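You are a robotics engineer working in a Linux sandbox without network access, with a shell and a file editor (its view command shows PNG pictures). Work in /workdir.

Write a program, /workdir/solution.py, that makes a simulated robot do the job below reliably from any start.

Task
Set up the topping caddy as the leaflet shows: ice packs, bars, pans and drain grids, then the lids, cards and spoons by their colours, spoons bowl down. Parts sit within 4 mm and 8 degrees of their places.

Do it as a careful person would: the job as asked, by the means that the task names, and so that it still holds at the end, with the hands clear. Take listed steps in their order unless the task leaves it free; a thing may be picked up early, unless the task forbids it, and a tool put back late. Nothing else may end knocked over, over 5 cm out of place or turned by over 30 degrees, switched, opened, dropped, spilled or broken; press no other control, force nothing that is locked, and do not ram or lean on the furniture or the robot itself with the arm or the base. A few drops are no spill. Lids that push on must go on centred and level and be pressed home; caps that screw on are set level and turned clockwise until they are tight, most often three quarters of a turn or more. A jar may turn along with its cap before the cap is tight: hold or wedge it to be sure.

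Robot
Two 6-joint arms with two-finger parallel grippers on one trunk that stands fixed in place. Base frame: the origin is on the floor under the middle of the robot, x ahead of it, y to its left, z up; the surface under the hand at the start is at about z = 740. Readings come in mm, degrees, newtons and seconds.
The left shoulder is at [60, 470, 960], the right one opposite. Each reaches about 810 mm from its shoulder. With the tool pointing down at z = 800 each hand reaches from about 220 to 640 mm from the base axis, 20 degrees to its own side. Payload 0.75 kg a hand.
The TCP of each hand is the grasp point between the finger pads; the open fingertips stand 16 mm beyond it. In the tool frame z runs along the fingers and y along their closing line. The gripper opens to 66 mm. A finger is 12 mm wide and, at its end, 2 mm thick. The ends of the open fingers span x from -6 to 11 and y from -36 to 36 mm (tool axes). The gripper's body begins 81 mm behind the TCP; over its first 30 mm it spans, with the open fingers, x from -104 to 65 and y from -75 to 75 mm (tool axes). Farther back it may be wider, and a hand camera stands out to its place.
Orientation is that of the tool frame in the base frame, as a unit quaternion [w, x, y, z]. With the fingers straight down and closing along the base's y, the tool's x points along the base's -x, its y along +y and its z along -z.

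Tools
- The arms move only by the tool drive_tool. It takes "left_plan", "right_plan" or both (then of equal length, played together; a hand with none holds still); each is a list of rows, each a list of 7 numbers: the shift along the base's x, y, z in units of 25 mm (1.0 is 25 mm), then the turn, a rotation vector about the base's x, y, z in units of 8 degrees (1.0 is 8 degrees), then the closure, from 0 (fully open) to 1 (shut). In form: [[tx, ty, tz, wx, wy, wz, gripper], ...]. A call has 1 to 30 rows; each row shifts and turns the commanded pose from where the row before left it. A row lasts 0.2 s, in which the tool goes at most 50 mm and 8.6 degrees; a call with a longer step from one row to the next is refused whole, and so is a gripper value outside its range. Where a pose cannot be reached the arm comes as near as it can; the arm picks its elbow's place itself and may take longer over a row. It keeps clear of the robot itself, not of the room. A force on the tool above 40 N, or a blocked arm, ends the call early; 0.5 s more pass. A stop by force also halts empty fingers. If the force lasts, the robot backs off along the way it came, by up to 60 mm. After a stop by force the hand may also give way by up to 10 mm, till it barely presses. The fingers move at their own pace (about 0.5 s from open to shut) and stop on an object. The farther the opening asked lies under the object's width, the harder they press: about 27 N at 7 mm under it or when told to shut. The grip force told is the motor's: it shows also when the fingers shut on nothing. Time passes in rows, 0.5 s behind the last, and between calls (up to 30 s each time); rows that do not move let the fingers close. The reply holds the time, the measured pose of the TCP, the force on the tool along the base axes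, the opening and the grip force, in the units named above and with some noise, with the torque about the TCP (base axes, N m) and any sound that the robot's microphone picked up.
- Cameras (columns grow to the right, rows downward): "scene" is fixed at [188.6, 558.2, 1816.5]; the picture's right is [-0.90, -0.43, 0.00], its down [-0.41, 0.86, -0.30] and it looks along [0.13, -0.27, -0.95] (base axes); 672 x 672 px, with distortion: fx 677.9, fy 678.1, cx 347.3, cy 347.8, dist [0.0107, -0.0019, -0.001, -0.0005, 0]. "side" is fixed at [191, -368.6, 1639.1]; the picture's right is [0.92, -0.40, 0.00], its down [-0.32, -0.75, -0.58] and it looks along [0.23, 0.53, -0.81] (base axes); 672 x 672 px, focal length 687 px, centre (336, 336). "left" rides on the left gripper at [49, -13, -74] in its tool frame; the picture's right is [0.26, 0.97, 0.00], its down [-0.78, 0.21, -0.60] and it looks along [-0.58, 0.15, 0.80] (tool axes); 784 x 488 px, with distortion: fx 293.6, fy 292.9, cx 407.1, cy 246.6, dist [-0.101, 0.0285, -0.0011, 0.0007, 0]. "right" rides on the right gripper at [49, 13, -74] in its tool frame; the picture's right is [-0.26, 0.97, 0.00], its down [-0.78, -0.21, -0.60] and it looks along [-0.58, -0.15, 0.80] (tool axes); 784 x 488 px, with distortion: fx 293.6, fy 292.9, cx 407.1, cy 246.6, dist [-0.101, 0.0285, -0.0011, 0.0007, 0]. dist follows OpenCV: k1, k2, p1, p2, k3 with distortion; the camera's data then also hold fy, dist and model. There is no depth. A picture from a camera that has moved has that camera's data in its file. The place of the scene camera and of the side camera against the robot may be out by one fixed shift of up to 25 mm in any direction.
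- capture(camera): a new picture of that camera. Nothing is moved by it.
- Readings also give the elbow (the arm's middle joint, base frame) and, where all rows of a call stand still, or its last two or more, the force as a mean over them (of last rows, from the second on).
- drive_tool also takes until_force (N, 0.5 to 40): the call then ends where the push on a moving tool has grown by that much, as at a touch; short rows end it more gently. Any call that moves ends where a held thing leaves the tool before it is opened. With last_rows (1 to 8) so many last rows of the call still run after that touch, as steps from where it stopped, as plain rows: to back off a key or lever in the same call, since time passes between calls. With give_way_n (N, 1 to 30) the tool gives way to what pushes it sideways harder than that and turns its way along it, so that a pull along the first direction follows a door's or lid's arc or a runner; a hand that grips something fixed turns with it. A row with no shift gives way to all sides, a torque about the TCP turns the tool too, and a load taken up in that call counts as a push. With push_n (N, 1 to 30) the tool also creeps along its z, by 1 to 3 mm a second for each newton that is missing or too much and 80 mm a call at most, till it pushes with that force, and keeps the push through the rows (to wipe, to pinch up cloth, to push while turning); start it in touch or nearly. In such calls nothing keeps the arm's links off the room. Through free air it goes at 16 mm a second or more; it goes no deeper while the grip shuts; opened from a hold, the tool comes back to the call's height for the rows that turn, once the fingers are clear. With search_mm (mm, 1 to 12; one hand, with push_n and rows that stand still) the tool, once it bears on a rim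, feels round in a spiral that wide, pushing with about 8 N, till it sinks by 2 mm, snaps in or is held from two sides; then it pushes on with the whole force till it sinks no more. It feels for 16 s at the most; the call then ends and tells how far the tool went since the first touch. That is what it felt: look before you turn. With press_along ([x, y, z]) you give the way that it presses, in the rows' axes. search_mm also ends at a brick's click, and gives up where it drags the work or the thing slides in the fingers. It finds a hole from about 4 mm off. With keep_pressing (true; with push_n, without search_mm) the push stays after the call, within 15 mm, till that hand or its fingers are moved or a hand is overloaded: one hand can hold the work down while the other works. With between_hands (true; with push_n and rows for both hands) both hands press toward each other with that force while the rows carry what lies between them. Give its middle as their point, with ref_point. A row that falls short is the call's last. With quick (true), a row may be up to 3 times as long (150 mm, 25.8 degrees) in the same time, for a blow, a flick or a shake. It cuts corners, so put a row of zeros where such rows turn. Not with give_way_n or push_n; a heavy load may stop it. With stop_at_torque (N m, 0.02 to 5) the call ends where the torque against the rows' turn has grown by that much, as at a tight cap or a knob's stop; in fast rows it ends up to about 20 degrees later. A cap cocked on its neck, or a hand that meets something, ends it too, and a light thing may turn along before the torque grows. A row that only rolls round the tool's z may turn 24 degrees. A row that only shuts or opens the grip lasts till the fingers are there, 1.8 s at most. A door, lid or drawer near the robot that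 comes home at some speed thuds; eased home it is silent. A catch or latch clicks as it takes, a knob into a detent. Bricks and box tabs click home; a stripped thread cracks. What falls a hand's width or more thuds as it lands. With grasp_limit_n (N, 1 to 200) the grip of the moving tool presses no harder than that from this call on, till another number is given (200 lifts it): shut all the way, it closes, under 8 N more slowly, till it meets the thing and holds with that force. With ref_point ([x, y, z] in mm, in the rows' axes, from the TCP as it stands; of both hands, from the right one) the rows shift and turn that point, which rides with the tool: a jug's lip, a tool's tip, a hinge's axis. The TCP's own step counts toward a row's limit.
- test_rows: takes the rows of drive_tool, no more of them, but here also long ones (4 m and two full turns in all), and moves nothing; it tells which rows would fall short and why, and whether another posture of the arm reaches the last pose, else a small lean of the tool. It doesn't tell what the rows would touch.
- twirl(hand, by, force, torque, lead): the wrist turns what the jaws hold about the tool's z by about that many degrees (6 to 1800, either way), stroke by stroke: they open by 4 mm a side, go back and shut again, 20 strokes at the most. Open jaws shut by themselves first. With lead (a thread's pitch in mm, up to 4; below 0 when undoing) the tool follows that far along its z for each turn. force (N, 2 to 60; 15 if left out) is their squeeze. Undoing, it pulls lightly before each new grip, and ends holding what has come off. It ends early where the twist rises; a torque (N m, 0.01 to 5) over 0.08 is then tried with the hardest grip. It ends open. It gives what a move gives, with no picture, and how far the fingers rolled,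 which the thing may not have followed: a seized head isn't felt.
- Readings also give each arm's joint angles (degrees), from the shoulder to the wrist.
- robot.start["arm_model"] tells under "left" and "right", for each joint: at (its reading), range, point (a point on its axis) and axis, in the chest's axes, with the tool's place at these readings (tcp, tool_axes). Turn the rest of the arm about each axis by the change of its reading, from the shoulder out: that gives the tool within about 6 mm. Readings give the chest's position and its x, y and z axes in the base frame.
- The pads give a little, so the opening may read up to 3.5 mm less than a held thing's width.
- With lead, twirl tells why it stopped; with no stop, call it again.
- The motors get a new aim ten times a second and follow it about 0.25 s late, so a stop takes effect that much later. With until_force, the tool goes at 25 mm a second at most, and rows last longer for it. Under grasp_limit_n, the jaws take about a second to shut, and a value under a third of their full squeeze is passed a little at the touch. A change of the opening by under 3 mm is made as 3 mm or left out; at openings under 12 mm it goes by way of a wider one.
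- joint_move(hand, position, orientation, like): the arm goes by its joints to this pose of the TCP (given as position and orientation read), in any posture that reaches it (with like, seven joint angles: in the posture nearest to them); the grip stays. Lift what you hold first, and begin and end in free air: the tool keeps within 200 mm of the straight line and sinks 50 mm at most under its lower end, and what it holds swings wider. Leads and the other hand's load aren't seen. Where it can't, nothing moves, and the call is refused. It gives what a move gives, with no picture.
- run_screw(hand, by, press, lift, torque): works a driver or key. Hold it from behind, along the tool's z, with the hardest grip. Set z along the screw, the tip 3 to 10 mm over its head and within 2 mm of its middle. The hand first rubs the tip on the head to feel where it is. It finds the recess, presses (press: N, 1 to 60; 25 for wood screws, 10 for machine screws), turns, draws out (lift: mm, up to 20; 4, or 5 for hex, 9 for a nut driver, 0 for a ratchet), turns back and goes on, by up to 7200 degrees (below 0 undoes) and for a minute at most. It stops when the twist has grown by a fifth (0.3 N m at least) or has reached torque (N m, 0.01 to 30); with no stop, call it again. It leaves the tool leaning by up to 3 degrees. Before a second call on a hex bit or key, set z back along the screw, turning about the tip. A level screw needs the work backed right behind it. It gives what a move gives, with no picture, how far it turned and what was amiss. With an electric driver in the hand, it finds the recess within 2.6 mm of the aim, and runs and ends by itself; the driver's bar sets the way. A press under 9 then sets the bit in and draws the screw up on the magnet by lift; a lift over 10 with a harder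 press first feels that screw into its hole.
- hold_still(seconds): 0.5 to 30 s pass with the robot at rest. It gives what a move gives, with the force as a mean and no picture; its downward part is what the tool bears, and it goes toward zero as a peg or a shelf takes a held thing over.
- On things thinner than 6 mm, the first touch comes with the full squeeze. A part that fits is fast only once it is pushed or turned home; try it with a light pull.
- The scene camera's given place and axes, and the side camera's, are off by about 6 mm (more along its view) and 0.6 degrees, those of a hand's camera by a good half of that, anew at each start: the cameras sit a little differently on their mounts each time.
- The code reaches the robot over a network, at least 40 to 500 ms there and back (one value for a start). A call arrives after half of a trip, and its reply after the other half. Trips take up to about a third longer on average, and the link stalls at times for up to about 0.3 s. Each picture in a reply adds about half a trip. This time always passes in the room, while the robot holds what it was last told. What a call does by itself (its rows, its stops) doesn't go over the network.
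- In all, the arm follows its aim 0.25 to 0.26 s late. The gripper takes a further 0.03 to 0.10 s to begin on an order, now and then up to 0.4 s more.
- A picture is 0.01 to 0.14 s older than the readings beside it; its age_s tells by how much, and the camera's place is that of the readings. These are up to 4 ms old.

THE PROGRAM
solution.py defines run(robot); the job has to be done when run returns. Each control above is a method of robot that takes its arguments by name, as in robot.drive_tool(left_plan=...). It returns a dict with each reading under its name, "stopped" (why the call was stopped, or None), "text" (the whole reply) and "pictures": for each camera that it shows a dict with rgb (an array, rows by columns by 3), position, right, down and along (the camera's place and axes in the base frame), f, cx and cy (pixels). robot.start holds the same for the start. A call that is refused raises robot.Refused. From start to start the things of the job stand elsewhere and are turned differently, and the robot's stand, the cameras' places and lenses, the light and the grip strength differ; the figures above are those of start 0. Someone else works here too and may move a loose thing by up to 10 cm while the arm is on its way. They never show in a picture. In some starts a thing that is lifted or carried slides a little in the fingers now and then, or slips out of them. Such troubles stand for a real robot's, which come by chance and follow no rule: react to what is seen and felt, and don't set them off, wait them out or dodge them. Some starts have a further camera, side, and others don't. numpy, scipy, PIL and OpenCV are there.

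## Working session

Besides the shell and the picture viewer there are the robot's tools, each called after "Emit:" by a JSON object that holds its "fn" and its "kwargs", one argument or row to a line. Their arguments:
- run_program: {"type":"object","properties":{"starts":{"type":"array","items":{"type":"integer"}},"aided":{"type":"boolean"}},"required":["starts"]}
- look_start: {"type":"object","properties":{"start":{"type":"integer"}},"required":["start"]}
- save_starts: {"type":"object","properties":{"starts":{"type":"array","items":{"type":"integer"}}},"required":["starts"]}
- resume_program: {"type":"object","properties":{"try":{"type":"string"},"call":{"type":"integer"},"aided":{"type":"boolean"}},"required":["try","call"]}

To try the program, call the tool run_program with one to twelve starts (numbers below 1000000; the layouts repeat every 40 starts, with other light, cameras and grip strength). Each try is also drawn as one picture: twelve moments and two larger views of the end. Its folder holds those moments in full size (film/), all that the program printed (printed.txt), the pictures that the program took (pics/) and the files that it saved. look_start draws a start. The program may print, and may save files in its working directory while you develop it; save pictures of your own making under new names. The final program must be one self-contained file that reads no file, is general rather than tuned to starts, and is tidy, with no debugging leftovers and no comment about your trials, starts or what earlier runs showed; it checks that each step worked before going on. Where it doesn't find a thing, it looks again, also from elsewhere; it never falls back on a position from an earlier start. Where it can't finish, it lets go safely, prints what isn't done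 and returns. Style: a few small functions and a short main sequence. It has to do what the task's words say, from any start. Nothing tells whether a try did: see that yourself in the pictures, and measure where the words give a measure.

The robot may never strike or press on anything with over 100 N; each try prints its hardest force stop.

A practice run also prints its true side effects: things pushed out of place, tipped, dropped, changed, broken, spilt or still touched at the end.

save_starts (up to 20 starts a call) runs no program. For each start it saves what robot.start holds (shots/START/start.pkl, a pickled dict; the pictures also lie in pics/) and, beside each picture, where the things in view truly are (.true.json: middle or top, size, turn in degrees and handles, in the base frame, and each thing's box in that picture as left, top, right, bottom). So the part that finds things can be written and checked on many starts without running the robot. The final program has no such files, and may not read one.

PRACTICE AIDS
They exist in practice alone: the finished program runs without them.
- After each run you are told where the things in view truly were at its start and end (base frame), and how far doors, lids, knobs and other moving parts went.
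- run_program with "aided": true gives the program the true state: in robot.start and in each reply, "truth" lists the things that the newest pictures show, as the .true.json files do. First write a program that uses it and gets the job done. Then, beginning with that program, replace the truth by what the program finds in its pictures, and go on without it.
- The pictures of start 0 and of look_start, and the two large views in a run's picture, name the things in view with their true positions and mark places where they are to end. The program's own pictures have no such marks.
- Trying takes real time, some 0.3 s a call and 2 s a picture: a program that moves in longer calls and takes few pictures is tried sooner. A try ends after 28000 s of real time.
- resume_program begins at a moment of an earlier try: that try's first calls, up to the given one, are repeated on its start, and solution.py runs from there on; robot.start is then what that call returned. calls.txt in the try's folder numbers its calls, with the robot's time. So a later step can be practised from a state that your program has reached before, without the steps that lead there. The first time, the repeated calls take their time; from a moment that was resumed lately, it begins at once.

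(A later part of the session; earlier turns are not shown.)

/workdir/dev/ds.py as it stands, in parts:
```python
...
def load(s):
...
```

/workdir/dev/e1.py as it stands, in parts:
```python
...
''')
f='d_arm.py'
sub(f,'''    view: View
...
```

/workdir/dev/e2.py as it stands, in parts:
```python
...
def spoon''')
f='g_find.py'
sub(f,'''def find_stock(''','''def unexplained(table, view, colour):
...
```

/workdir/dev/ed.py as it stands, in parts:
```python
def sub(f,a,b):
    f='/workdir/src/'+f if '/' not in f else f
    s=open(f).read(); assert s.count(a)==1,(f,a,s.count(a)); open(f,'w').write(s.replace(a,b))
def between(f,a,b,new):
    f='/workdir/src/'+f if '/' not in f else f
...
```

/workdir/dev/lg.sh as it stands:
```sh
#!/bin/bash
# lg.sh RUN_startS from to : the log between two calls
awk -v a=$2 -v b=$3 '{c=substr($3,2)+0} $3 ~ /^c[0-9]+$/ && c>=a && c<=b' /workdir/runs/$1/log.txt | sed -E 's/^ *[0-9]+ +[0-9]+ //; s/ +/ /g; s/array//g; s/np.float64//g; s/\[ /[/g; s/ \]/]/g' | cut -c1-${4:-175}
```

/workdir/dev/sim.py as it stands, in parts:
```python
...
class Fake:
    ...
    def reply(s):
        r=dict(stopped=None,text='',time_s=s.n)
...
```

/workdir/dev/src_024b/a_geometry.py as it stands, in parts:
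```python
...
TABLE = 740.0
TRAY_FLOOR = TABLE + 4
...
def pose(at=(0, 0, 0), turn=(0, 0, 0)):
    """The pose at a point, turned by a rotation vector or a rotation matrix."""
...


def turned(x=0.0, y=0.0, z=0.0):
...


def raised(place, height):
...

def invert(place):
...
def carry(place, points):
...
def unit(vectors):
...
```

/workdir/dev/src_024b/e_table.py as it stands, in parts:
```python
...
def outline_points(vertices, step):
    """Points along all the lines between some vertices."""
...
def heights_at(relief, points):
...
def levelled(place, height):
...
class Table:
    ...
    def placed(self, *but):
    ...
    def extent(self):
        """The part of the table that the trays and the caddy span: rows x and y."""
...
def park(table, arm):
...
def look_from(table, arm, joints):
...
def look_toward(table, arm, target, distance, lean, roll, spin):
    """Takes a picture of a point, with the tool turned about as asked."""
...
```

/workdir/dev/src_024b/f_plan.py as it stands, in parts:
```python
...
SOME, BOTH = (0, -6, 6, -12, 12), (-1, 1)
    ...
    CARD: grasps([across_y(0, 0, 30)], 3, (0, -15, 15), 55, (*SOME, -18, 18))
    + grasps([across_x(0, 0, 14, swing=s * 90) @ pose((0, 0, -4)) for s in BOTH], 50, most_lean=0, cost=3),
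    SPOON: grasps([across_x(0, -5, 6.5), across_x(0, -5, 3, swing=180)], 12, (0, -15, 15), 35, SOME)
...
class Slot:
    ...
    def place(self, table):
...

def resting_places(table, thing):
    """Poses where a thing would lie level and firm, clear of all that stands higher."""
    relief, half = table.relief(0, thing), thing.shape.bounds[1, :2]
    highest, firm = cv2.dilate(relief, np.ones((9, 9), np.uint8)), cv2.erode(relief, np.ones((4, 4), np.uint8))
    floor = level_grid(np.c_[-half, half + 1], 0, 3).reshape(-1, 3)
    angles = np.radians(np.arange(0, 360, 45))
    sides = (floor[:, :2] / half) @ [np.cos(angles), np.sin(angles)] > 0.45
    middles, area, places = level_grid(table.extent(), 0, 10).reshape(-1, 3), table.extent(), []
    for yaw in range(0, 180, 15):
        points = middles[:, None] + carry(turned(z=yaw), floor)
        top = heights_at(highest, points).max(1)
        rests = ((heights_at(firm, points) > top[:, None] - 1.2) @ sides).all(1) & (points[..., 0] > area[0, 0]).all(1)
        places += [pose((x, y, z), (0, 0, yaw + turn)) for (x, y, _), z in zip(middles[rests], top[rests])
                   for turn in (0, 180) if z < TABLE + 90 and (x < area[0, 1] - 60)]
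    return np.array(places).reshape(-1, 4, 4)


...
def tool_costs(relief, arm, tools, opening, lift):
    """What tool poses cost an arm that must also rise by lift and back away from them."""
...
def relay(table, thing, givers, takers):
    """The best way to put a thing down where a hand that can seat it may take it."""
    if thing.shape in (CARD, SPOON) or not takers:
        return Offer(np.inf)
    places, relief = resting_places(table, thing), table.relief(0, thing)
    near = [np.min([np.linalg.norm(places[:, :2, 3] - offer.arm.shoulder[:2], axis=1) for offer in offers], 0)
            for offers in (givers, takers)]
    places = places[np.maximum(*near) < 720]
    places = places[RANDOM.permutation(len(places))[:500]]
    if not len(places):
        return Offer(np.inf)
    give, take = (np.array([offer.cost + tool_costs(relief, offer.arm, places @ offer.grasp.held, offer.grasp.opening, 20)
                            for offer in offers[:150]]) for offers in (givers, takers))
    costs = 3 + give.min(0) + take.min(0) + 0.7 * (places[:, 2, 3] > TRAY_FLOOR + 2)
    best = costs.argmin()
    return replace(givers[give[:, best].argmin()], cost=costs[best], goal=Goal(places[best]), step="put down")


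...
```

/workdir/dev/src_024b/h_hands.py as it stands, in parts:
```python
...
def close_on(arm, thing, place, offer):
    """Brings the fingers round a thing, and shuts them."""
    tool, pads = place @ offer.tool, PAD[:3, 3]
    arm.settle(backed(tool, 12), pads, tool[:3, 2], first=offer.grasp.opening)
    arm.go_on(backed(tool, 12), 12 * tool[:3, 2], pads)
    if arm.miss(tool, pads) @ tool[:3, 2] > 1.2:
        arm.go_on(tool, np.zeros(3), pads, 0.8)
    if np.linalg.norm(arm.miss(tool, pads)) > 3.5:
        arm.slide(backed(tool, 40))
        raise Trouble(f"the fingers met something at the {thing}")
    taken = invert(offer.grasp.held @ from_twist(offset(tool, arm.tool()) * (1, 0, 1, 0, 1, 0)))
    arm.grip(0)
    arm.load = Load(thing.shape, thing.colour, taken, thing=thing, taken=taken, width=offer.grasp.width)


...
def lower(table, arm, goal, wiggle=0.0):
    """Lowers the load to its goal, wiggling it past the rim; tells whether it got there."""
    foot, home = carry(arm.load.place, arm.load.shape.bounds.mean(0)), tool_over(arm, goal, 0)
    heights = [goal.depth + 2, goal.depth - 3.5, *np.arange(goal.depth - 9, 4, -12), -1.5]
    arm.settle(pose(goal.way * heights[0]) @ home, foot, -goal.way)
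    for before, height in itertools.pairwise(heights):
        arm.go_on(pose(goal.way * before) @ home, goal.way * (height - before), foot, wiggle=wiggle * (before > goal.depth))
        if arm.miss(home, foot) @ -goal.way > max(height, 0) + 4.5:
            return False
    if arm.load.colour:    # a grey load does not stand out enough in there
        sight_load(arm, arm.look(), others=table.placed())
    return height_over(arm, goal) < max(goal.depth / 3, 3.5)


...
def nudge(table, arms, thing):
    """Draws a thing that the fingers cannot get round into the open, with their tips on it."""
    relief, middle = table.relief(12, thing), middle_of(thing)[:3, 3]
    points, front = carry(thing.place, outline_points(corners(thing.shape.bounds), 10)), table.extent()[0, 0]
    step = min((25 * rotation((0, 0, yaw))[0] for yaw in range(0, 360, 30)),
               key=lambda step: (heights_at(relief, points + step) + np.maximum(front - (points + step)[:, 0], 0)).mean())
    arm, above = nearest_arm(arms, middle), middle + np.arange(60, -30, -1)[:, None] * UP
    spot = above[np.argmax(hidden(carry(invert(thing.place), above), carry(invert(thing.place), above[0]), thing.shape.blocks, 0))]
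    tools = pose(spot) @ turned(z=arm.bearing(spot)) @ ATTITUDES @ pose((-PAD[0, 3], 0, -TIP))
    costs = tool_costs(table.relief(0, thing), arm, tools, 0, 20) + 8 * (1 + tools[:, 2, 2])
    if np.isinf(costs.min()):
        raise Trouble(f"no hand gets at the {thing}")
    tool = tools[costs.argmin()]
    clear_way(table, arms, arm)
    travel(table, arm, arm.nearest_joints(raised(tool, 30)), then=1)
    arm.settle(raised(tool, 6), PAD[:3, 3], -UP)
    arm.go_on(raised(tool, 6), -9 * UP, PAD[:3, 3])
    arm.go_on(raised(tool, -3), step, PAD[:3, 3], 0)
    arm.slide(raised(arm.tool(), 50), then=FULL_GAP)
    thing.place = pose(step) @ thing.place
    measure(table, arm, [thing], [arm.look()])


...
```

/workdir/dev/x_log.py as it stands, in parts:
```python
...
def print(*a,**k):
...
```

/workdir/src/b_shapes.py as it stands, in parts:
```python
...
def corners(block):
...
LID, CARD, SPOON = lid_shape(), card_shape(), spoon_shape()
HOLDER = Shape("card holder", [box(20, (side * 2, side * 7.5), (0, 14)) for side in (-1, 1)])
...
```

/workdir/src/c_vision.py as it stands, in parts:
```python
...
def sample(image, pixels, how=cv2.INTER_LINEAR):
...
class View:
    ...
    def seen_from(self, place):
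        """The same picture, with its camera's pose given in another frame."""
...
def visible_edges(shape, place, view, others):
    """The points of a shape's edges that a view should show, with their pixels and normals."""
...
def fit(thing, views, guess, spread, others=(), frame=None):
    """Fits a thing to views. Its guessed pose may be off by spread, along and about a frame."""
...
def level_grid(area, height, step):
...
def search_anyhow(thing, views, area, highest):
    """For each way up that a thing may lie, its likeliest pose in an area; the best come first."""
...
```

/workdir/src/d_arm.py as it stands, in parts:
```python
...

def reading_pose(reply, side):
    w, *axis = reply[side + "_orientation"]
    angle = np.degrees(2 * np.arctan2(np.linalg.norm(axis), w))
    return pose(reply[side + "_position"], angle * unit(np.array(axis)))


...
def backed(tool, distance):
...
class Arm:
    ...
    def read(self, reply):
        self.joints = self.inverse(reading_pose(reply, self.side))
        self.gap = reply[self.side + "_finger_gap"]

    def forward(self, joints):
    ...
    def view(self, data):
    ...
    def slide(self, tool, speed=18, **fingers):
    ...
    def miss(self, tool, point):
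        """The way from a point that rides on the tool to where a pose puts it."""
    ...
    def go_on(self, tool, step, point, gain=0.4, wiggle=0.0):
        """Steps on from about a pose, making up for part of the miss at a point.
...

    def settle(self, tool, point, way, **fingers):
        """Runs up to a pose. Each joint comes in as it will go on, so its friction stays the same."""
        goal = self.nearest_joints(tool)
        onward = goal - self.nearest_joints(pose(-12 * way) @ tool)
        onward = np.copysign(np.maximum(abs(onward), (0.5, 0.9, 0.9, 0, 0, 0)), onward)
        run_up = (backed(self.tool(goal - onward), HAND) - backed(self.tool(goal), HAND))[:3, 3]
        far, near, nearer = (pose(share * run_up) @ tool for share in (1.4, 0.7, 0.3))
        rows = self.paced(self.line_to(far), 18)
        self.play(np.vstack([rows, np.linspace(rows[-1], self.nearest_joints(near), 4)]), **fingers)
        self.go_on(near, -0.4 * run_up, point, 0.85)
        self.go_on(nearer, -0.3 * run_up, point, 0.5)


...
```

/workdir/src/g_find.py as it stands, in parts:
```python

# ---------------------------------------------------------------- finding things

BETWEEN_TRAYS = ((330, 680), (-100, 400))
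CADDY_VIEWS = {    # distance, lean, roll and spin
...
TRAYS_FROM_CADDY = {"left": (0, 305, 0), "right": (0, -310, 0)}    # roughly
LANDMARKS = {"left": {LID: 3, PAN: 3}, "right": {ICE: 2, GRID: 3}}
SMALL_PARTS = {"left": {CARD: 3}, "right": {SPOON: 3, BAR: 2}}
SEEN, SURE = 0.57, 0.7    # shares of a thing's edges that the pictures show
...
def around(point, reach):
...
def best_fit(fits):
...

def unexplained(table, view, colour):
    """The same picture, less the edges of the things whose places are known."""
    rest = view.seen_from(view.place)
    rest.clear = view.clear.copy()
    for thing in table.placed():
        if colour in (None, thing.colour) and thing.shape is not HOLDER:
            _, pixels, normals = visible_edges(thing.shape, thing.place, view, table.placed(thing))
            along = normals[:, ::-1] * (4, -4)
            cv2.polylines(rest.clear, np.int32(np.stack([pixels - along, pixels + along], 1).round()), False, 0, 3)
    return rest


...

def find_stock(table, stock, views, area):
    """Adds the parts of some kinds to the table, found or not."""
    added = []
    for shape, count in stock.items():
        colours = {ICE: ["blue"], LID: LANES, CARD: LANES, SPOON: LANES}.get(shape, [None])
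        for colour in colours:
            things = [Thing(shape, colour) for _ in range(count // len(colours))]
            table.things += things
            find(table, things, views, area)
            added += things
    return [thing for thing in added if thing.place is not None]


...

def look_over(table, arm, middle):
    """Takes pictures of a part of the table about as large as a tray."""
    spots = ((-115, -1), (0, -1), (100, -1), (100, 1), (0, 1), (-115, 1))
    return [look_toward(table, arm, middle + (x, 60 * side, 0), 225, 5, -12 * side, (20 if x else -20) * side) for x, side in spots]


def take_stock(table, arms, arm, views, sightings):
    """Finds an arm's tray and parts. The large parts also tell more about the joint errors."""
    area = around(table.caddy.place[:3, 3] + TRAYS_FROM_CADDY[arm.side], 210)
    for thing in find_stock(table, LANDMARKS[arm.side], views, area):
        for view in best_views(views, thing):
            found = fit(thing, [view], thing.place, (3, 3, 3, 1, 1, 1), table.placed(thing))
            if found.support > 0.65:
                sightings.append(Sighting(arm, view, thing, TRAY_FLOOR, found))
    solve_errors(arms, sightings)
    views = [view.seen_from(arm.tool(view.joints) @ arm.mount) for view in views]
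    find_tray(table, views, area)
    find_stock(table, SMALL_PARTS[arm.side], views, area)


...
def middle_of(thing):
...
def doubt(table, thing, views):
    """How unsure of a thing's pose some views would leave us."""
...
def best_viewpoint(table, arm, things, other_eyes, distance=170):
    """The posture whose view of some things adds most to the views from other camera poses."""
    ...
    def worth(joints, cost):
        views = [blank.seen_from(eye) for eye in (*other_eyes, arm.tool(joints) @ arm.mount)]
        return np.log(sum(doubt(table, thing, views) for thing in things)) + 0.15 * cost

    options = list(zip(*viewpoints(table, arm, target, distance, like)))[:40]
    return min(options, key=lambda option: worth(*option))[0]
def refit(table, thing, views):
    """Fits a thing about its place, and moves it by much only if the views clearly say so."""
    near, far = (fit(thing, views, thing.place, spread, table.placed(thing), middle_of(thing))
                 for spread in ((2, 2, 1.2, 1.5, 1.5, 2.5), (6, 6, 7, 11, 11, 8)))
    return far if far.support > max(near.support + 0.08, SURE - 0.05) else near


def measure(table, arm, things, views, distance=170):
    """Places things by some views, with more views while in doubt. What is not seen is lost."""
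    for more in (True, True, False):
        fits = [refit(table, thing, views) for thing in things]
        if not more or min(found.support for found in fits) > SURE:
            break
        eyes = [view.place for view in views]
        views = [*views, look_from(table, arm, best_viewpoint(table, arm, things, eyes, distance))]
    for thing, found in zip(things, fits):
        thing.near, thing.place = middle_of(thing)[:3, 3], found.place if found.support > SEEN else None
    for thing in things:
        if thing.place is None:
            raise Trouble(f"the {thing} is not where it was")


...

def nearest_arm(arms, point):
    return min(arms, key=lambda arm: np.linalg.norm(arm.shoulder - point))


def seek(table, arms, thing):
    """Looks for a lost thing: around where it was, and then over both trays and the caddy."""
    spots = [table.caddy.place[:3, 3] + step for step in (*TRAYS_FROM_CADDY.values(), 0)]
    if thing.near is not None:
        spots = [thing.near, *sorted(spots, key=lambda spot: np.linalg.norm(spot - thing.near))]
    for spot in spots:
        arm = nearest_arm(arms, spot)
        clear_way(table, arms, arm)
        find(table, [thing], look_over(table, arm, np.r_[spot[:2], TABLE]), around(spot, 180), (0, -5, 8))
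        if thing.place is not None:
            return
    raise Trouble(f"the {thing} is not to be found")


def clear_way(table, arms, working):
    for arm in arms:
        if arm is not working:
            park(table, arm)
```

View /workdir/v/a.png

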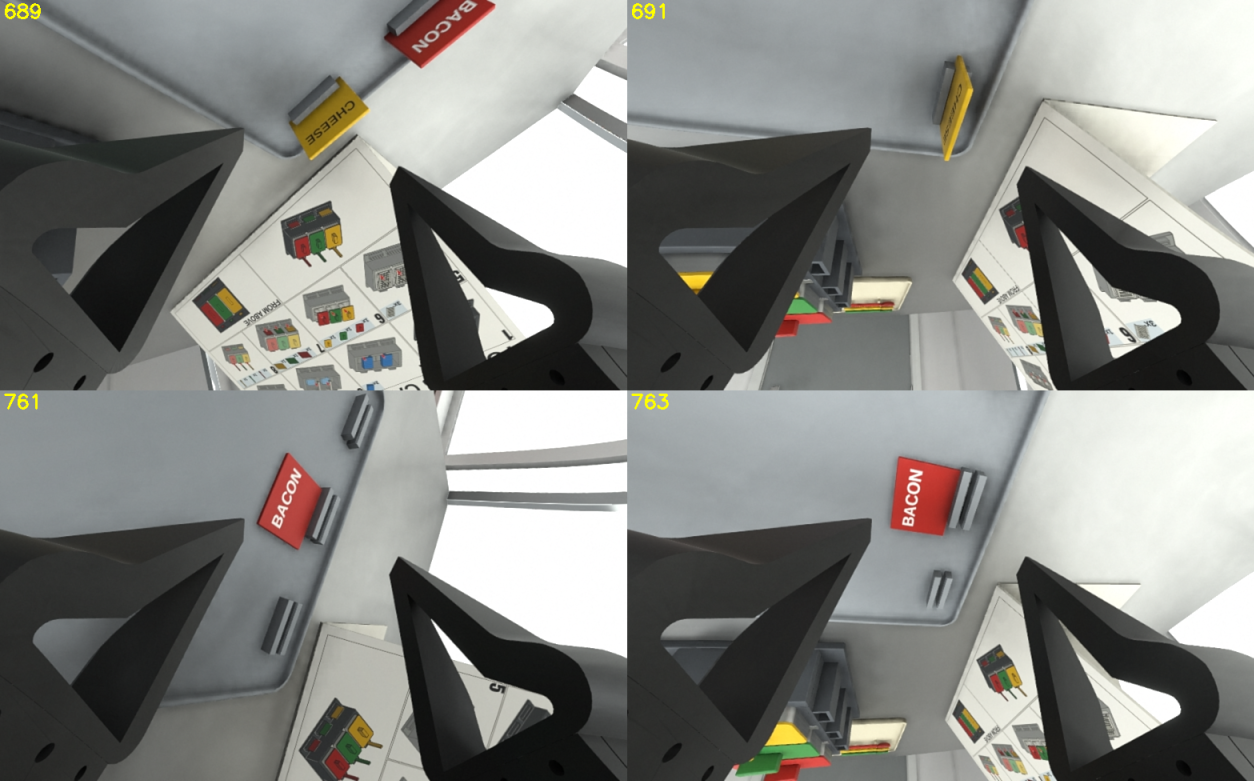

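```bash
cd /workdir/dev; cat > e3.py <<'EOF'
from ed import *
f='d_arm.py'
sub(f,'''        self.gap = reply[self.side + "_finger_gap"]
''','''        self.gap, self.force = reply[self.side + "_finger_gap"], np.array(reply[self.side + "_contact_force"])
''')
sub(f,'''    def settle(self''','''    def push_on(self, tool, step, point, slack, wiggle=0.0):
        """Steps on, and again while only friction holds it back; gives how far short it stays."""
        self.go_on(tool, step, point, wiggle=wiggle)
        tool, way = pose(step) @ tool, unit(step)
        for firm in (6, 5):
            if self.miss(tool, point) @ way > slack and self.force @ -way < firm:
                self.go_on(tool, 0.01 * way, point, 0.7)
        return self.miss(tool, point) @ way

    def settle(self''')
sub(f,'''def reading_pose''','''class DeadEnd(Exception):
    """The job cannot be finished."""


def reading_pose''')
f='h_hands.py'
between(f,'''    arm.go_on(backed(tool, 12), 12 * tool''','''        arm.slide(backed(tool, 40))''','''    short = arm.push_on(backed(tool, 12), 12 * tool[:3, 2], pads, 1.2)
    if short > 3.5 or np.linalg.norm(arm.miss(tool, pads)) > 6:
''')
between(f,'''        arm.go_on(pose(goal.way * before)''','''            return False''','''        slack = 4.5 - min(height, 0)
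        if arm.push_on(pose(goal.way * before) @ home, goal.way * (height - before), foot, slack, wiggle * (before > goal.depth)) > slack:
''')
sub(f,'''    costs = tool_costs(table.relief(0, thing), arm, tools, 0, 20) + 8 * (1 + tools[:, 2, 2])
''','''    costs = sum(tool_costs(table.relief(0, thing), arm, ends, 0, 20) for ends in (tools, pose(step) @ tools)) + 16 * (1 + tools[:, 2, 2])
''')
f='f_plan.py'
sub(f,'0.7 * (places[:, 2, 3] > TRAY_FLOOR + 2)','3 * (places[:, 2, 3] > TRAY_FLOOR + 2)')
sub(f,'pose((0, 0, -4)) for s in BOTH], 50','pose((0, 0, -2.8)) for s in BOTH], 50')
between(f,'def resting_places','''

# ----------------''','''def resting_places(table, thing):
    """Poses where a thing would lie level and firm, clear of all that stands higher."""
    relief, half = table.relief(0, thing), thing.shape.bounds[1, :2]
    highest, firm = cv2.dilate(relief, np.ones((9, 9), np.uint8)), cv2.erode(relief, np.ones((4, 4), np.uint8))
    floor, area = level_grid(np.c_[-half, half + 1], 0, 3).reshape(-1, 3), table.extent()
    angles = np.radians(np.arange(0, 360, 45))
    sides, places = (floor[:, :2] / half) @ [np.cos(angles), np.sin(angles)] > 0.45, []
    for yaw, middles in itertools.product(range(0, 180, 15), level_grid(area - ((0, 60), (0, 0)), 0, 10)):
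        points = middles[:, None] + carry(turned(z=yaw), floor)
        top = heights_at(highest, points).max(1)
        rests = ((heights_at(firm, points) > top[:, None] - 1.2) @ sides).all(1) & (points[..., 0] > area[0, 0]).all(1)
        places += [pose((x, y, z), (0, 0, yaw + turn)) for (x, y, _), z in zip(middles[rests], top[rests])
                   for turn in (0, 180) if z < TABLE + 90]
    return np.array(places).reshape(-1, 4, 4)
''')
f='g_find.py'
between(f,'def unexplained','def find_stock(','')
between(f,'def look_over','def take_stock','''def look_over(table, arm, middle, size=1.0):
    """Takes pictures of a part of the table, at most as large as a tray."""
    spots = ((-115, -1), (0, -1), (100, -1), (100, 1), (0, 1), (-115, 1))
    return [look_toward(table, arm, middle + size * np.array([x, 60 * side, 0]), 225, 5, -12 * side, (20 if x else -20) * side)
            for x, side in spots]


''')
sub(f,'''        views = [blank.seen_from(eye) for eye in (*other_eyes, arm.tool(joints) @ arm.mount)]
        return np.log(sum(doubt(table, thing, views) for thing in things)) + 0.15 * cost
''','''        views = [blank.seen_from(eye) for eye in (*other_eyes, arm.tool(joints) @ arm.mount)]
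        repeats = sum(np.linalg.norm((eye - views[-1].place)[:3, 3]) < 40 for eye in other_eyes)
        return np.log(sum(doubt(table, thing, views) for thing in things)) + 0.15 * cost + repeats
''')
between(f,'''    near, far = (fit(thing''','''

def measure''','''    near, *others = (fit(thing, views, thing.place, spread, table.placed(thing), middle_of(thing)) for spread in
                     ((2, 2, 1.2, 1.5, 1.5, 2.5), (6, 6, 7, 11, 11, 8), (2, 14, 2, 2, 2, 2.5)))
    far = best_fit(others)
    return far if far.support > near.support + 0.08 and (far.support > 0.65 or near.support < SEEN) else near
''')
between(f,'def nearest_arm',None,'''def nearest_arm(arms, point):
    return min(arms, key=lambda arm: np.linalg.norm(arm.shoulder - point))


def clear_way(table, arms, working):
    for arm in arms:
        if arm is not working:
            park(table, arm)


# ---------------------------------------------------------------- seeking what has fallen or been moved

WORD = level_grid(((-20, 21), (25, 33)), 0, 1)[..., (0, 2, 1)]    # where a card is lettered


def unexplained(table, view, lost):
    """The same picture, less the edges of other things that could be taken for a lost one."""
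    rest = view.seen_from(view.place)
    rest.clear = view.clear.copy()
    for thing in table.placed(lost):
        if lost.colour in (None, thing.colour) and thing.shape is not HOLDER:
            _, pixels, normals = visible_edges(thing.shape, thing.place, view, table.placed(thing, lost))
            along = normals[:, ::-1] * (5, -5)
            cv2.polylines(rest.clear, np.int32(np.stack([pixels - along, pixels + along], 1).round()), False, 0, 3)
    return rest


def gap_below(table, thing, place):
    """How far a thing would be from resting on another; less than zero where it reaches into one."""
    points = carry(place, np.vstack([outline_points(corners(block), 8) for block in thing.shape.blocks]))
    gaps = [points[:, 2].min() - TABLE]
    for other in table.placed(thing):
        local = carry(invert(other.place), points)
        gaps += [np.maximum(low - local, local - high).max(1).min() for low, high in other.shape.blocks]
    return min(gaps)


def likeliest(table, thing, views, places, spread):
    """Fits a lost thing about some places. The best fits come first, and each only once."""
    def merit(found):
        unrest = max(abs(gap_below(table, thing, found.place) - 1) - 4, 0)
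        return np.sqrt(found.count) * (found.support - 0.45 - 0.02 * unrest + 0.02 * found.place[2, 2])

    middle, fits = pose(thing.shape.bounds.mean(0)), []
    for found in sorted((fit(thing, views, place, spread, table.placed(thing), place @ middle) for place in places), key=merit)[::-1]:
        points = carry(found.place, corners(thing.shape.bounds))
        if all(cdist(points, carry(better.place, corners(thing.shape.bounds))).min(1).max() > 3
               or better.place[2, 2] * found.place[2, 2] < 0 and len(thing.shape.rolls) == 1 for better in fits):
            fits.append(found)
    return fits


def right_way_up(shape, place, views):
    """Of the poses with the same outline, the upright one, or the one that fits a card's word."""
    def merit(place):
        if shape is CARD and abs(place[2, 2]) < 0.8:
            return sum(sample(view.rgb, view.pixels(carry(place, WORD))).std((0, 1)).sum() for view in views)
        return place[2, 2]

    middle = pose(shape.bounds.mean(0))
    return max((place @ middle @ turned(y=roll) @ invert(middle) for roll in shape.rolls), key=merit)


def seek_about(table, arm, thing, spot, size):
    """Searches about a spot for a thing that may lie anyhow, and checks from close by what it finds."""
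    area = around(spot, 100 + 80 * size)
    highest = min(heights_at(table.relief(), level_grid(area, 0, 4)).max(), TABLE + 90)
    views = [unexplained(table, view, thing) for view in look_over(table, arm, np.r_[spot[:2], highest - 15], size)]
    places = [place for _, place in search_anyhow(thing, views, area, highest)[:60]]
    fits = likeliest(table, thing, views, places, (4, 4, 4, 7, 7, 5))[:12]
    for _ in range(2):
        fits = likeliest(table, thing, views, [found.place for found in fits], (3, 8, 3, 4, 6, 3))
        if fits[0].support < 0.5 or fits[0].count < 60:
            break
        thing.place, close = fits[0].place, []
        for _ in range(2):
            joints = best_viewpoint(table, arm, [thing], [view.place for view in close])
            close.append(unexplained(table, look_from(table, arm, joints), thing))
        found = likeliest(table, thing, close, [found.place for found in fits], (3, 5, 3, 4, 6, 3))[0]
        thing.place = None
        if found.support > SEEN and found.count > 60 and abs(gap_below(table, thing, found.place)) < 9:
            return right_way_up(thing.shape, found.place, close)
        views = views + close


def seek(table, arms, thing):
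    """Looks for a lost thing: about where it was, and then over both trays and the caddy."""
    spots = [table.caddy.place[:3, 3] + step for step in (*TRAYS_FROM_CADDY.values(), 0)]
    last = spots[thing.shape in (*LANDMARKS["right"], *SMALL_PARTS["right"])] if thing.near is None else thing.near
    spots.sort(key=lambda spot: np.linalg.norm(spot - last))
    for arm in arms:
        if arm.tool()[2, 3] < TABLE + 190:
            arm.slide(levelled(pose(arm.tool()[:3, 3]), TABLE + 200) @ pose(turn=arm.tool()[:3, :3]))
    for spot, size in [(last, 0.4), (last, 1), *((spot, 1) for spot in spots)]:
        arm = nearest_arm(arms, spot)
        clear_way(table, arms, arm)
        thing.place = seek_about(table, arm, thing, spot, size)
        if thing.place is not None:
            return
    raise DeadEnd(f"the {thing} is not to be found")
''')
sub(f,'''            arm.slide(levelled(pose(arm.tool()[:3, 3]), TABLE + 200) @ pose(turn=arm.tool()[:3, :3]))''','''            arm.slide(raised(arm.tool(), TABLE + 200 - arm.tool()[2, 3]))''')
EOF
python e3.py; ./sm.sh 024_start19 300 | awk '/FILL.*spoon/{f=1} f' | cut -c1-190 | head -50
```

```text
c924 FILL yellow spoon -76.0
c959 -> ('LOWER', 'yellow spoon', False, (42.5), 'true', (([ 1.3, 2.1, 74.5]), 'yaw', 0.0, 'tilt', 4))
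c960 PRINT the yellow spoon did not go in
c972 -> ('LOWER', 'yellow spoon', np.True_, (1.0), 'true', (([ 0.3, 2.3, -0.5]), 'yaw', 0.0, 'tilt', 3))
c978 SEEN yellow spoon [ 0.1 -1.3 -3.1 -7. 12.7 2.7] true (([-1.1, 5.6, -0.5]), 'yaw', 0.0, 'tilt', 7)
c1006 -> ('LOWER', 'yellow spoon', np.True_, (-0.7), 'true', (([-0.9, 6.6, 9.5]), 'yaw', -6.0, 'tilt', 8))
c1016 SEEN yellow spoon [-5.2 -9.6 -4.1 -5.3 -9. 10.7] true (([-7.2, 5.7, -1.5]), 'yaw', 0.0, 'tilt', 11)
c1045 -> ('LOWER', 'yellow spoon', np.True_, (0.3), 'true', (([-0.5, 3.5, 4.5]), 'yaw', 2.0, 'tilt', 4))
c1051 SEEN yellow spoon [ -1.7 -0.9 -5.4 -5.6 -18.7 0.7] true (([-1.1, 5.6, -1.5]), 'yaw', 0.0, 'tilt', 7)
c1072 -> ('LOWER', 'yellow spoon', False, (53.7), 'true', (([ 2. , -0. , 82.5]), 'yaw', 1.0, 'tilt', 1))
c1073 PRINT the yellow spoon did not go in
c1085 -> ('LOWER', 'yellow spoon', np.True_, (3.7), 'true', (([-0. , 0.3, -0.5]), 'yaw', 1.0, 'tilt', 1))
c1091 SEEN yellow spoon [-7.6 -2.4 -4.5 -6.3 -1. 11.4] true (([-7.2, 5.7, -2.5]), 'yaw', 1.0, 'tilt', 13)
c1116 -> ('LOWER', 'yellow spoon', np.True_, (-1.7), 'true', (([-0.5, 3.5, 8.5]), 'yaw', -2.0, 'tilt', 2))
c1122 SEEN yellow spoon [ -2.2 -5.3 -5.1 -5.9 -18.6 -0.7] true (([-0.1, 5.4, -0.5]), 'yaw', 0.0, 'tilt', 7)
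c1154 -> ('LOWER', 'yellow spoon', np.True_, (2.0), 'true', (([-1.2, -0.5, -0.5]), 'yaw', 1.0, 'tilt', 3))
c1160 SEEN yellow spoon [-8.2 -2.3 -4.8 -6.5 -1.6 9.2] true (([-7.2, 5.7, -1.5]), 'yaw', 1.0, 'tilt', 12)
c1183 -> ('LOWER', 'yellow spoon', np.True_, (2.9), 'true', (([-0.4, -1.6, -0.5]), 'yaw', 1.0, 'tilt', 2))
c1189 SEEN yellow spoon [-6.4 -2. -4.5 -6.7 -2. 9.3] true (([-7.2, 5.7, -1.5]), 'yaw', 1.0, 'tilt', 11)
c1200 PRINT GIVE UP the yellow spoon is not in its place
c1201 FILL green spoon 0.0
c1237 -> ('LOWER', 'green spoon', False, (55.1), 'true', (([-68.1, 5. , -2.5]), 'yaw', 0.0, 'tilt', 14))
c1238 PRINT the green spoon did not go in
c1247 -> ('LOWER', 'green spoon', False, (54.9), 'true', (([-68.1, 5. , -2.5]), 'yaw', 0.0, 'tilt', 14))
c1248 PRINT the green spoon did not go in
c1257 -> ('LOWER', 'green spoon', False, (54.0), 'true', (([-68.1, 5. , -2.5]), 'yaw', 0.0, 'tilt', 14))
c1258 PRINT the green spoon did not go in
c1266 -> ('LOWER', 'green spoon', False, (64.6), 'true', (([-68.1, 5. , -2.5]), 'yaw', 0.0, 'tilt', 14))
c1267 PRINT the green spoon did not go in
c1277 -> ('LOWER', 'green spoon', False, (50.2), 'true', (([-68.1, 5. , -2.5]), 'yaw', 0.0, 'tilt', 14))
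c1278 PRINT the green spoon did not go in
c1288 -> ('LOWER', 'green spoon', False, (49.8), 'true', (([-68.1, 5. , -2.5]), 'yaw', 0.0, 'tilt', 14))
c1289 PRINT the green spoon did not go in
c1303 -> ('LOWER', 'green spoon', np.True_, (-1.7), 'true', (([1.4, 1.9, 5.5]), 'yaw', 0.0, 'tilt', 3))
c1309 SEEN green spoon [ 2.9 -0.4 -3. -7.6 -1.8 2.3] true (([ 1. , 5. , -0.5]), 'yaw', 0.0, 'tilt', 6)
c1338 -> ('LOWER', 'green spoon', np.True_, (2.7), 'true', (([ 0.9, -1. , -0.5]), 'yaw', 0.0, 'tilt', 1))
c1343 PRINT the left arm is held up
c1343 DONE green spoon [ 0. -0. -0. 0. 0. 0.] true (([-1. , 5.4, -0.5]), 'yaw', 0.0, 'tilt', 7)
c1343 FILL red spoon 76.0
c1377 -> ('LOWER', 'red spoon', False, (62.2), 'true', (([-77. , 5.4, -0.5]), 'yaw', 0.0, 'tilt', 7))
c1378 PRINT the red spoon did not go in
c1385 -> ('LOWER', 'red spoon', False, (55.7), 'true', (([-77. , 5.4, -0.5]), 'yaw', 0.0, 'tilt', 7))
c1386 PRINT the red spoon did not go in
c1395 -> ('LOWER', 'red spoon', False, (54.6), 'true', (([-77. , 5.4, -0.5]), 'yaw', 0.0, 'tilt', 7))
c1396 PRINT the red spoon did not go in
c1398 PRINT the red spoon has slid in the fingers
c1412 -> ('LOWER', 'red spoon', np.True_, (-1.0), 'true', (([-77. , 5.4, -1.5]), 'yaw', 0.0, 'tilt', 7))
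c1418 SEEN red spoon [ 0.9 0. -2.9 -7.9 1. 2.7] true (([-77. , 5.4, -1.5]), 'yaw', 0.0, 'tilt', 7)
c1423 PRINT calls 1423 real 2200 s, in robot 1951 s, cpu 205 s alarm True
```

View /workdir/start0/pics/000_scene.png

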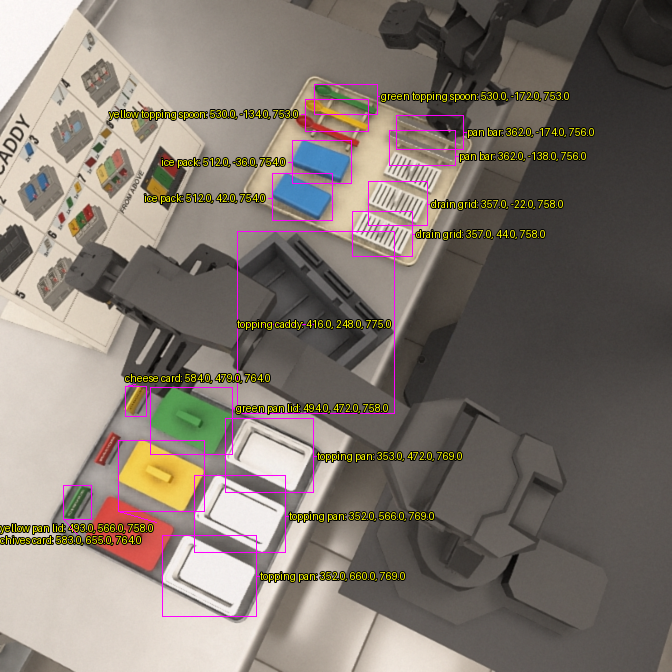

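```bash
cd /workdir; python - <<'EOF'
import json,glob
f=sorted(glob.glob('/workdir/shots/0/pics/*scene*.true.json')+glob.glob('/workdir/shots/0/*scene*.true.json'))[0]
d=json.load(open(f)); print(type(d), list(d)[:5] if isinstance(d,dict) else '')
for t in (d if isinstance(d,list) else d.get('things',[])):
    if 'spoon' in t['name'] or 'caddy' in t['name'] or 'card' in t['name']: print(t)
EOF
ls runs/024_start19 | head; cd dev; ./lg.sh 024_start19 1075 1092 200 | grep -v fit# | cut -c1-200
```

```text
<class 'dict'> ['time_s', 'things']
{'name': 'topping caddy', 'centre': [416.0, 248.0, 775.0], 'size': [244.0, 202.0, 70.0], 'yaw': -22.0, 'tilt': 0, 'foot_top_z': [740.0, 810.0], 'box': [237, 231, 394, 413]}
{'name': 'cheese card', 'centre': [584.0, 479.0, 764.0], 'size': [50.0, 3.0, 40.0], 'yaw': -90.0, 'tilt': 0, 'foot_top_z': [744.0, 784.0], 'box': [125, 386, 146, 416]}
{'name': 'yellow topping spoon', 'centre': [530.0, -134.0, 753.0], 'size': [24.0, 9.0, 125.0], 'yaw': 90.0, 'tilt': 90, 'foot_top_z': [749.0, 758.0], 'box': [305, 99, 368, 131]}
{'name': 'chives card', 'centre': [583.0, 655.0, 764.0], 'size': [50.0, 3.0, 40.0], 'yaw': -90.0, 'tilt': 0, 'foot_top_z': [744.0, 784.0], 'box': [63, 485, 91, 519]}
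{'name': 'green topping spoon', 'centre': [530.0, -172.0, 753.0], 'size': [24.0, 9.0, 125.0], 'yaw': 90.0, 'tilt': 90, 'foot_top_z': [749.0, 758.0], 'box': [314, 84, 377, 114]}
calls.txt
film
film.png
fits.pkl
log.txt
moves.pkl
pics
printed.txt
solution.py
c1075 lower 
c1076 L settle [450. 90.8 935.5] d 18 miss [-0.3 -0.1 0.5] [-0.1 0.2 0.] q [-46 44 46 4 91 33] gap 5.0 F [7 -8 1]
c1077 L go_on 3 miss [0.3 -0.2 -0.3] [-0.1 0.3 0.3] q [-46. 43.7 46.4 4.4 90.9 32.7] F [7 -8 1]
c1078 L go_on 2 miss [-1.2 -0.3 -0.5] [-0.1 0.3 0.4] q [-45.9 43.1 47.8 4.4 90.2 32.7] F [7 -7 1]
c1079 L go_on 6 miss [-0.5 1.8 -0.2] [-0.1 0.3 0.] q [-45.7 42.8 49.3 4.4 88.9 33.2] F [5 -5 0]
c1080 L go_on 6 miss [-0.3 1.5 -1.2] [-0.1 0.3 -0.] q [-45.7 43. 50.2 4.4 87.8 33.2] F [-4 3 0]
c1081 L go_on 12 miss [-0.2 0.3 0.6] [-0.1 0.3 -0.] q [-45.8 43.5 51.3 4.4 86.3 33.1] F [1 -1 2]
c1082 L go_on 12 miss [-0.1 0.6 0.5] [-0.1 0.2 -0.1] q [-45.8 43.7 53.3 4.4 84. 33.1] F [0 -1 2]
c1083 L go_on 12 miss [-0.3 0.6 -0.4] [0. 0.3 0.] q [-45.8 44.4 54.4 4.4 82.4 32.9] F [1 -2 2]
c1084 L go_on 14 miss [0.4 -0. 1.8] [-0.1 0.1 0.5] q [-45.8 45. 55.8 4.5 80.2 32.4] F [0 0 8]
c1085 -> ('LOWER', 'yellow spoon', np.True_, (3.7), 'true', (([-0. , 0.3, -0.5]), 'yaw', 1.0, 'tilt', 1))
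c1085 let_go 
c1086 L grip 16 gap 16.0 force 0.1 moved [-0.5 -0.3 3.3 0.1 0.3 -0.]
c1087 L creep [451.9 94.6 893.4] d 23 miss [-0.5 -0.1 -0.3] [0.1 0. 0.] q [-46 44 54 4 83 33] gap 16.0 F [2 -2 -2]
c1088 L follow [452.2 93.1 928.4] d 35 miss [0. 0.4 -1.] [0. -0.1 0.1] q [-46 44 48 4 89 33] gap 65.8 F [2 -1 -2]
c1088 inspect 
c1090 L follow [467.9 144. 888.] d 66 miss [0.2 1.1 -0.8] [0.4 0.1 0.2] q [-28 37 74 -30 70 67] gap 65.8 F [4 -2 -2]
c1091 SEEN yellow spoon [-7.6 -2.4 -4.5 -6.3 -1. 11.4] true (([-7.2, 5.7, -2.5]), 'yaw', 1.0, 'tilt', 13)
c1091 plan 
c1091 -> ('PLAN', 'seat', 'left', (0.5), ([445.6, 96.2, 813.6, 63.9, 76.6, 77.]), 'hold', ([0. , 61.3, 5.7, 61.9, 61.9, -73.7]))
c1091 pick 
c1092 L follow [460.4 101.8 898.9] d 46 miss [-0.4 -0.8 2.7] [-0.1 -0.1 0.3] q [-39 44 54 -12 83 -73] gap 65.8 F [1 1 1]
```

```bash
cd /workdir/dev; ./lg.sh 024_start19 1222 1304 200 | grep -E "fit#|LOWER|PLAN|go_on (6|12)|grip" | cut -c1-165 | head -70
```

```text
c1223 L go_on 12 miss [1.6 -0. 0.2] [-0. 0.2 -0.1] q [-66.4 43.5 57.7 6. 52.6 -7.4] F [-2 6 1]
c1224 L grip 0 gap 11.0 force 21.1 moved [-0.1 -0.3 0.1 -0.2 -0. 0.]
c1225 R grip 30 gap 30.0 force 0.0 moved [-1.1 1.9 -0.2 -0. -0.1 0.3]
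c1227 fit#944 green spoon pic [1227] sup 0.70 n 64 [1.3 0.2 0.3 0.1 -0.3 -0.1]
c1227 fit#945 green spoon pic [1227] sup 0.94 n 64 [-1.8 0.1 5.9 0.1 0.8 -0.2]
c1227 -> ('PLAN', 'seat', 'left', (0.1), ([432.1, 171.7, 814.5, 63.8, 76.7, 77.]), 'hold', ([-0.1, 66.7, 6.5, 68.8, 68.7, -69.4]))
c1230 fit#946 green spoon pic [1230] sup 0.00 n 64 [0. -0. 0. 0. 0. 0.]
c1230 fit#947 green spoon pic [1230] sup 0.45 n 49 [3.5 -0.1 1.7 1.3 -9.4 0.1]
c1230 fit#948 green spoon pic [1230] sup 0.31 n 54 [12.8 0.4 0.9 -0.2 4.4 0.7]
c1230 fit#949 green spoon pic [1230] sup 0.26 n 31 [-3.1 -0.1 -0.8 0.3 -3.9 0.3]
c1230 fit#950 green spoon pic [1230] sup 0.44 n 16 [2.3 0. 0.7 -0. 2.4 0.]
c1230 fit#951 green spoon pic [1230] sup 0.51 n 49 [4.7 -0.2 -0.4 1.6 5.2 -0.2]
c1230 fit#952 green spoon pic [1230] sup 0.51 n 49 [4.2 -0.2 0.5 1.5 -9.6 -0.3]
c1230 fit#953 green spoon pic [1230] sup 0.05 n 91 [5.2 -0. 1.5 -0. -0.3 0.1]
c1230 fit#954 green spoon pic [1230] sup 0.04 n 113 [5.7 -0. 1.7 -0. -0.3 0.1]
c1230 fit#955 green spoon pic [1230] sup 0.10 n 105 [8.1 1.3 -2.8 -0.8 2.6 1.7]
c1230 fit#956 green spoon pic [1230] sup 0.11 n 87 [7.5 1.2 -2.3 -0.4 2.1 1.5]
c1232 fit#957 green spoon pic [1230, 1232] sup 0.02 n 128 [-0. -0. -0. 0.1 -0.1 0.]
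c1232 fit#958 green spoon pic [1230, 1232] sup 0.36 n 98 [3.4 0. 1.9 0.4 -10. -0.1]
c1232 fit#959 green spoon pic [1230, 1232] sup 0.22 n 110 [12.2 -0.5 3.2 0.1 3.7 0.3]
c1232 fit#960 green spoon pic [1230, 1232] sup 0.13 n 52 [-2.5 0. -0.6 -0.1 2.3 -0.1]
c1232 fit#961 green spoon pic [1230, 1232] sup 0.50 n 34 [1.9 0. 0.6 -0.1 2.7 0.1]
c1232 fit#962 green spoon pic [1230, 1232] sup 0.37 n 98 [3.7 0.2 1.2 0.6 5. -0.4]
c1232 fit#963 green spoon pic [1230, 1232] sup 0.39 n 96 [3.4 0.3 1.9 0.6 -9.9 -0.6]
c1232 fit#964 green spoon pic [1230, 1232] sup 0.07 n 200 [7.8 1.3 -3.1 -0.8 2.8 0.7]
c1232 fit#965 green spoon pic [1230, 1232] sup 0.06 n 226 [7.2 0.8 -1. -1.6 3.2 1.2]
c1232 fit#966 green spoon pic [1230, 1232] sup 0.09 n 208 [6.5 0.5 0.2 -1.5 3.2 1.7]
c1232 fit#967 green spoon pic [1230, 1232] sup 0.09 n 172 [5.8 0.2 0.9 -0.9 2.6 1.8]
c1232 fit#968 caddy pic [1230] sup 0.86 n 336 [-0.4 -0.2 -1.1 -0.2 0. -0.4]
c1234 L go_on 6 miss [-0.7 0. 0.9] [0. -0. 0.2] q [-40.2 25.7 75.5 4. 77.3 -50.3] F [0 0 2]
c1236 L go_on 6 miss [-0.1 -1.5 0.7] [-0.1 0.1 0.] q [-40. 26.5 76.2 3.8 75.7 -50.] F [-1 0 6]
c1237 L go_on 6 miss [1.3 -3.3 6.] [-0.5 -0.4 -0.] q [-40.1 26.3 76.5 3.8 74.9 -50.] F [0 -2 14]
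c1237 -> ('LOWER', 'green spoon', False, (55.1), 'true', (([-68.1, 5. , -2.5]), 'yaw', 0.0, 'tilt', 14))
c1238 -> ('PLAN', 'seat', 'left', (0.1), ([432.3, 172. , 813.1, 64.1, 76.5, 76.7]), 'hold', ([-0.1, 66.7, 6.5, 68.8, 68.7, -69.4]))
c1240 fit#969 green spoon pic [1240] sup 0.08 n 66 [0.1 0. -0. -0.1 0.5 0.]
c1240 fit#970 green spoon pic [1240] sup 0.50 n 50 [3.7 0. 1.2 -0.3 -8.8 -0.1]
c1240 fit#971 green spoon pic [1240] sup 0.29 n 52 [12.8 0.5 0.7 -0.5 4.6 0.3]
c1240 fit#972 green spoon pic [1240] sup 0.32 n 31 [-3.1 0.1 -1.2 -0.2 -3.7 -0.3]
c1240 fit#973 green spoon pic [1240] sup 0.53 n 17 [1.8 0. 0.5 -0.1 2.6 0.1]
c1240 fit#974 green spoon pic [1240] sup 0.48 n 52 [4.6 -0. -0.5 -0.1 5.9 -0.6]
c1240 fit#975 green spoon pic [1240] sup 0.50 n 50 [4.2 0. 0.4 -0.2 -8.9 -0.5]
c1240 fit#976 green spoon pic [1240] sup 0.05 n 91 [5.1 -0. 1.5 -0. -0.3 0.1]
c1240 fit#977 green spoon pic [1240] sup 0.05 n 115 [5.6 -0. 1.6 -0.1 -0.3 0.1]
c1240 fit#978 green spoon pic [1240] sup 0.08 n 106 [8. 1.4 -3. -0.6 2.1 1.5]
c1240 fit#979 green spoon pic [1240] sup 0.11 n 87 [7.4 1.2 -2.4 -0.4 2. 1.4]
c1242 fit#980 green spoon pic [1240, 1242] sup 0.06 n 130 [0. 0. -0. -0.1 0.3 0.]
c1242 fit#981 green spoon pic [1240, 1242] sup 0.34 n 100 [3.8 0. 1.2 -0.1 -8.9 -0.2]
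c1242 fit#982 green spoon pic [1240, 1242] sup 0.14 n 80 [3.9 -0.3 2.3 -0.5 7.3 0.3]
c1242 fit#983 green spoon pic [1240, 1242] sup 0.20 n 50 [-2.9 -0.1 -0.4 0.9 2.5 0.7]
c1242 fit#984 green spoon pic [1240, 1242] sup 0.50 n 32 [2.2 0. 0.6 -0.1 2.4 0.1]
c1242 fit#985 green spoon pic [1240, 1242] sup 0.38 n 104 [4.8 0.8 -0.8 0.5 5.8 -0.4]
c1242 fit#986 green spoon pic [1240, 1242] sup 0.38 n 98 [4.4 0.8 0. 0.4 -9.1 -0.4]
c1242 fit#987 green spoon pic [1240, 1242] sup 0.07 n 182 [5.2 -0. 1.4 0. -0.3 0.1]
c1242 fit#988 green spoon pic [1240, 1242] sup 0.07 n 228 [6.6 0.5 -0.2 -1.3 2.4 1.]
c1242 fit#989 green spoon pic [1240, 1242] sup 0.10 n 208 [6.4 0.3 0.3 -1.5 3.4 1.7]
c1242 fit#990 green spoon pic [1240, 1242] sup 0.09 n 170 [6.2 0.1 0.1 -0.6 2.1 1.2]
c1242 fit#991 caddy pic [1240] sup 0.87 n 336 [0.1 0. -1.2 -0.2 0. 0.]
c1244 L go_on 6 miss [-0.1 -0.8 -0.7] [-0.1 -0.2 0.2] q [-40.2 25.8 75.7 4. 76.8 -50.3] F [1 0 2]
c1246 L go_on 6 miss [0.5 0.1 0.6] [-0.3 -0.1 0.1] q [-39.8 26.1 76.8 3.8 75.2 -49.9] F [0 -1 8]
c1247 L go_on 6 miss [0.4 -1.4 5.7] [-0.5 -0.5 0.] q [-40. 25.9 77.2 3.8 74.6 -50.] F [0 -1 14]
c1247 -> ('LOWER', 'green spoon', False, (54.9), 'true', (([-68.1, 5. , -2.5]), 'yaw', 0.0, 'tilt', 14))
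c1248 -> ('PLAN', 'seat', 'left', (0.1), ([432.3, 172.1, 813.1, 64.1, 76.5, 76.7]), 'hold', ([-0.1, 66.7, 6.5, 68.8, 68.7, -69.4]))
c1250 fit#992 green spoon pic [1250] sup 0.03 n 66 [0.3 0.1 -0. -0.3 1. 0.]
c1250 fit#993 green spoon pic [1250] sup 0.50 n 50 [3.8 0.1 1. -1. -9. -0.3]
c1250 fit#994 green spoon pic [1250] sup 0.28 n 53 [13. 0.4 1. -0.5 4.9 0.5]
c1250 fit#995 green spoon pic [1250] sup 0.43 n 28 [-9. -0.1 -2.6 0.7 -0.7 0.7]
c1250 fit#996 green spoon pic [1250] sup 0.50 n 16 [2.2 0. 0.6 -0.1 2.4 0.]
c1250 fit#997 green spoon pic [1250] sup 0.51 n 51 [4.6 0.1 -0.5 -0.9 5.8 -0.6]
c1250 fit#998 green spoon pic [1250] sup 0.52 n 50 [4.2 0.1 0.3 -1. -9.1 -0.5]
c1250 fit#999 green spoon pic [1250] sup 0.05 n 91 [5.1 -0. 1.5 -0.1 -0.3 0.1]
```

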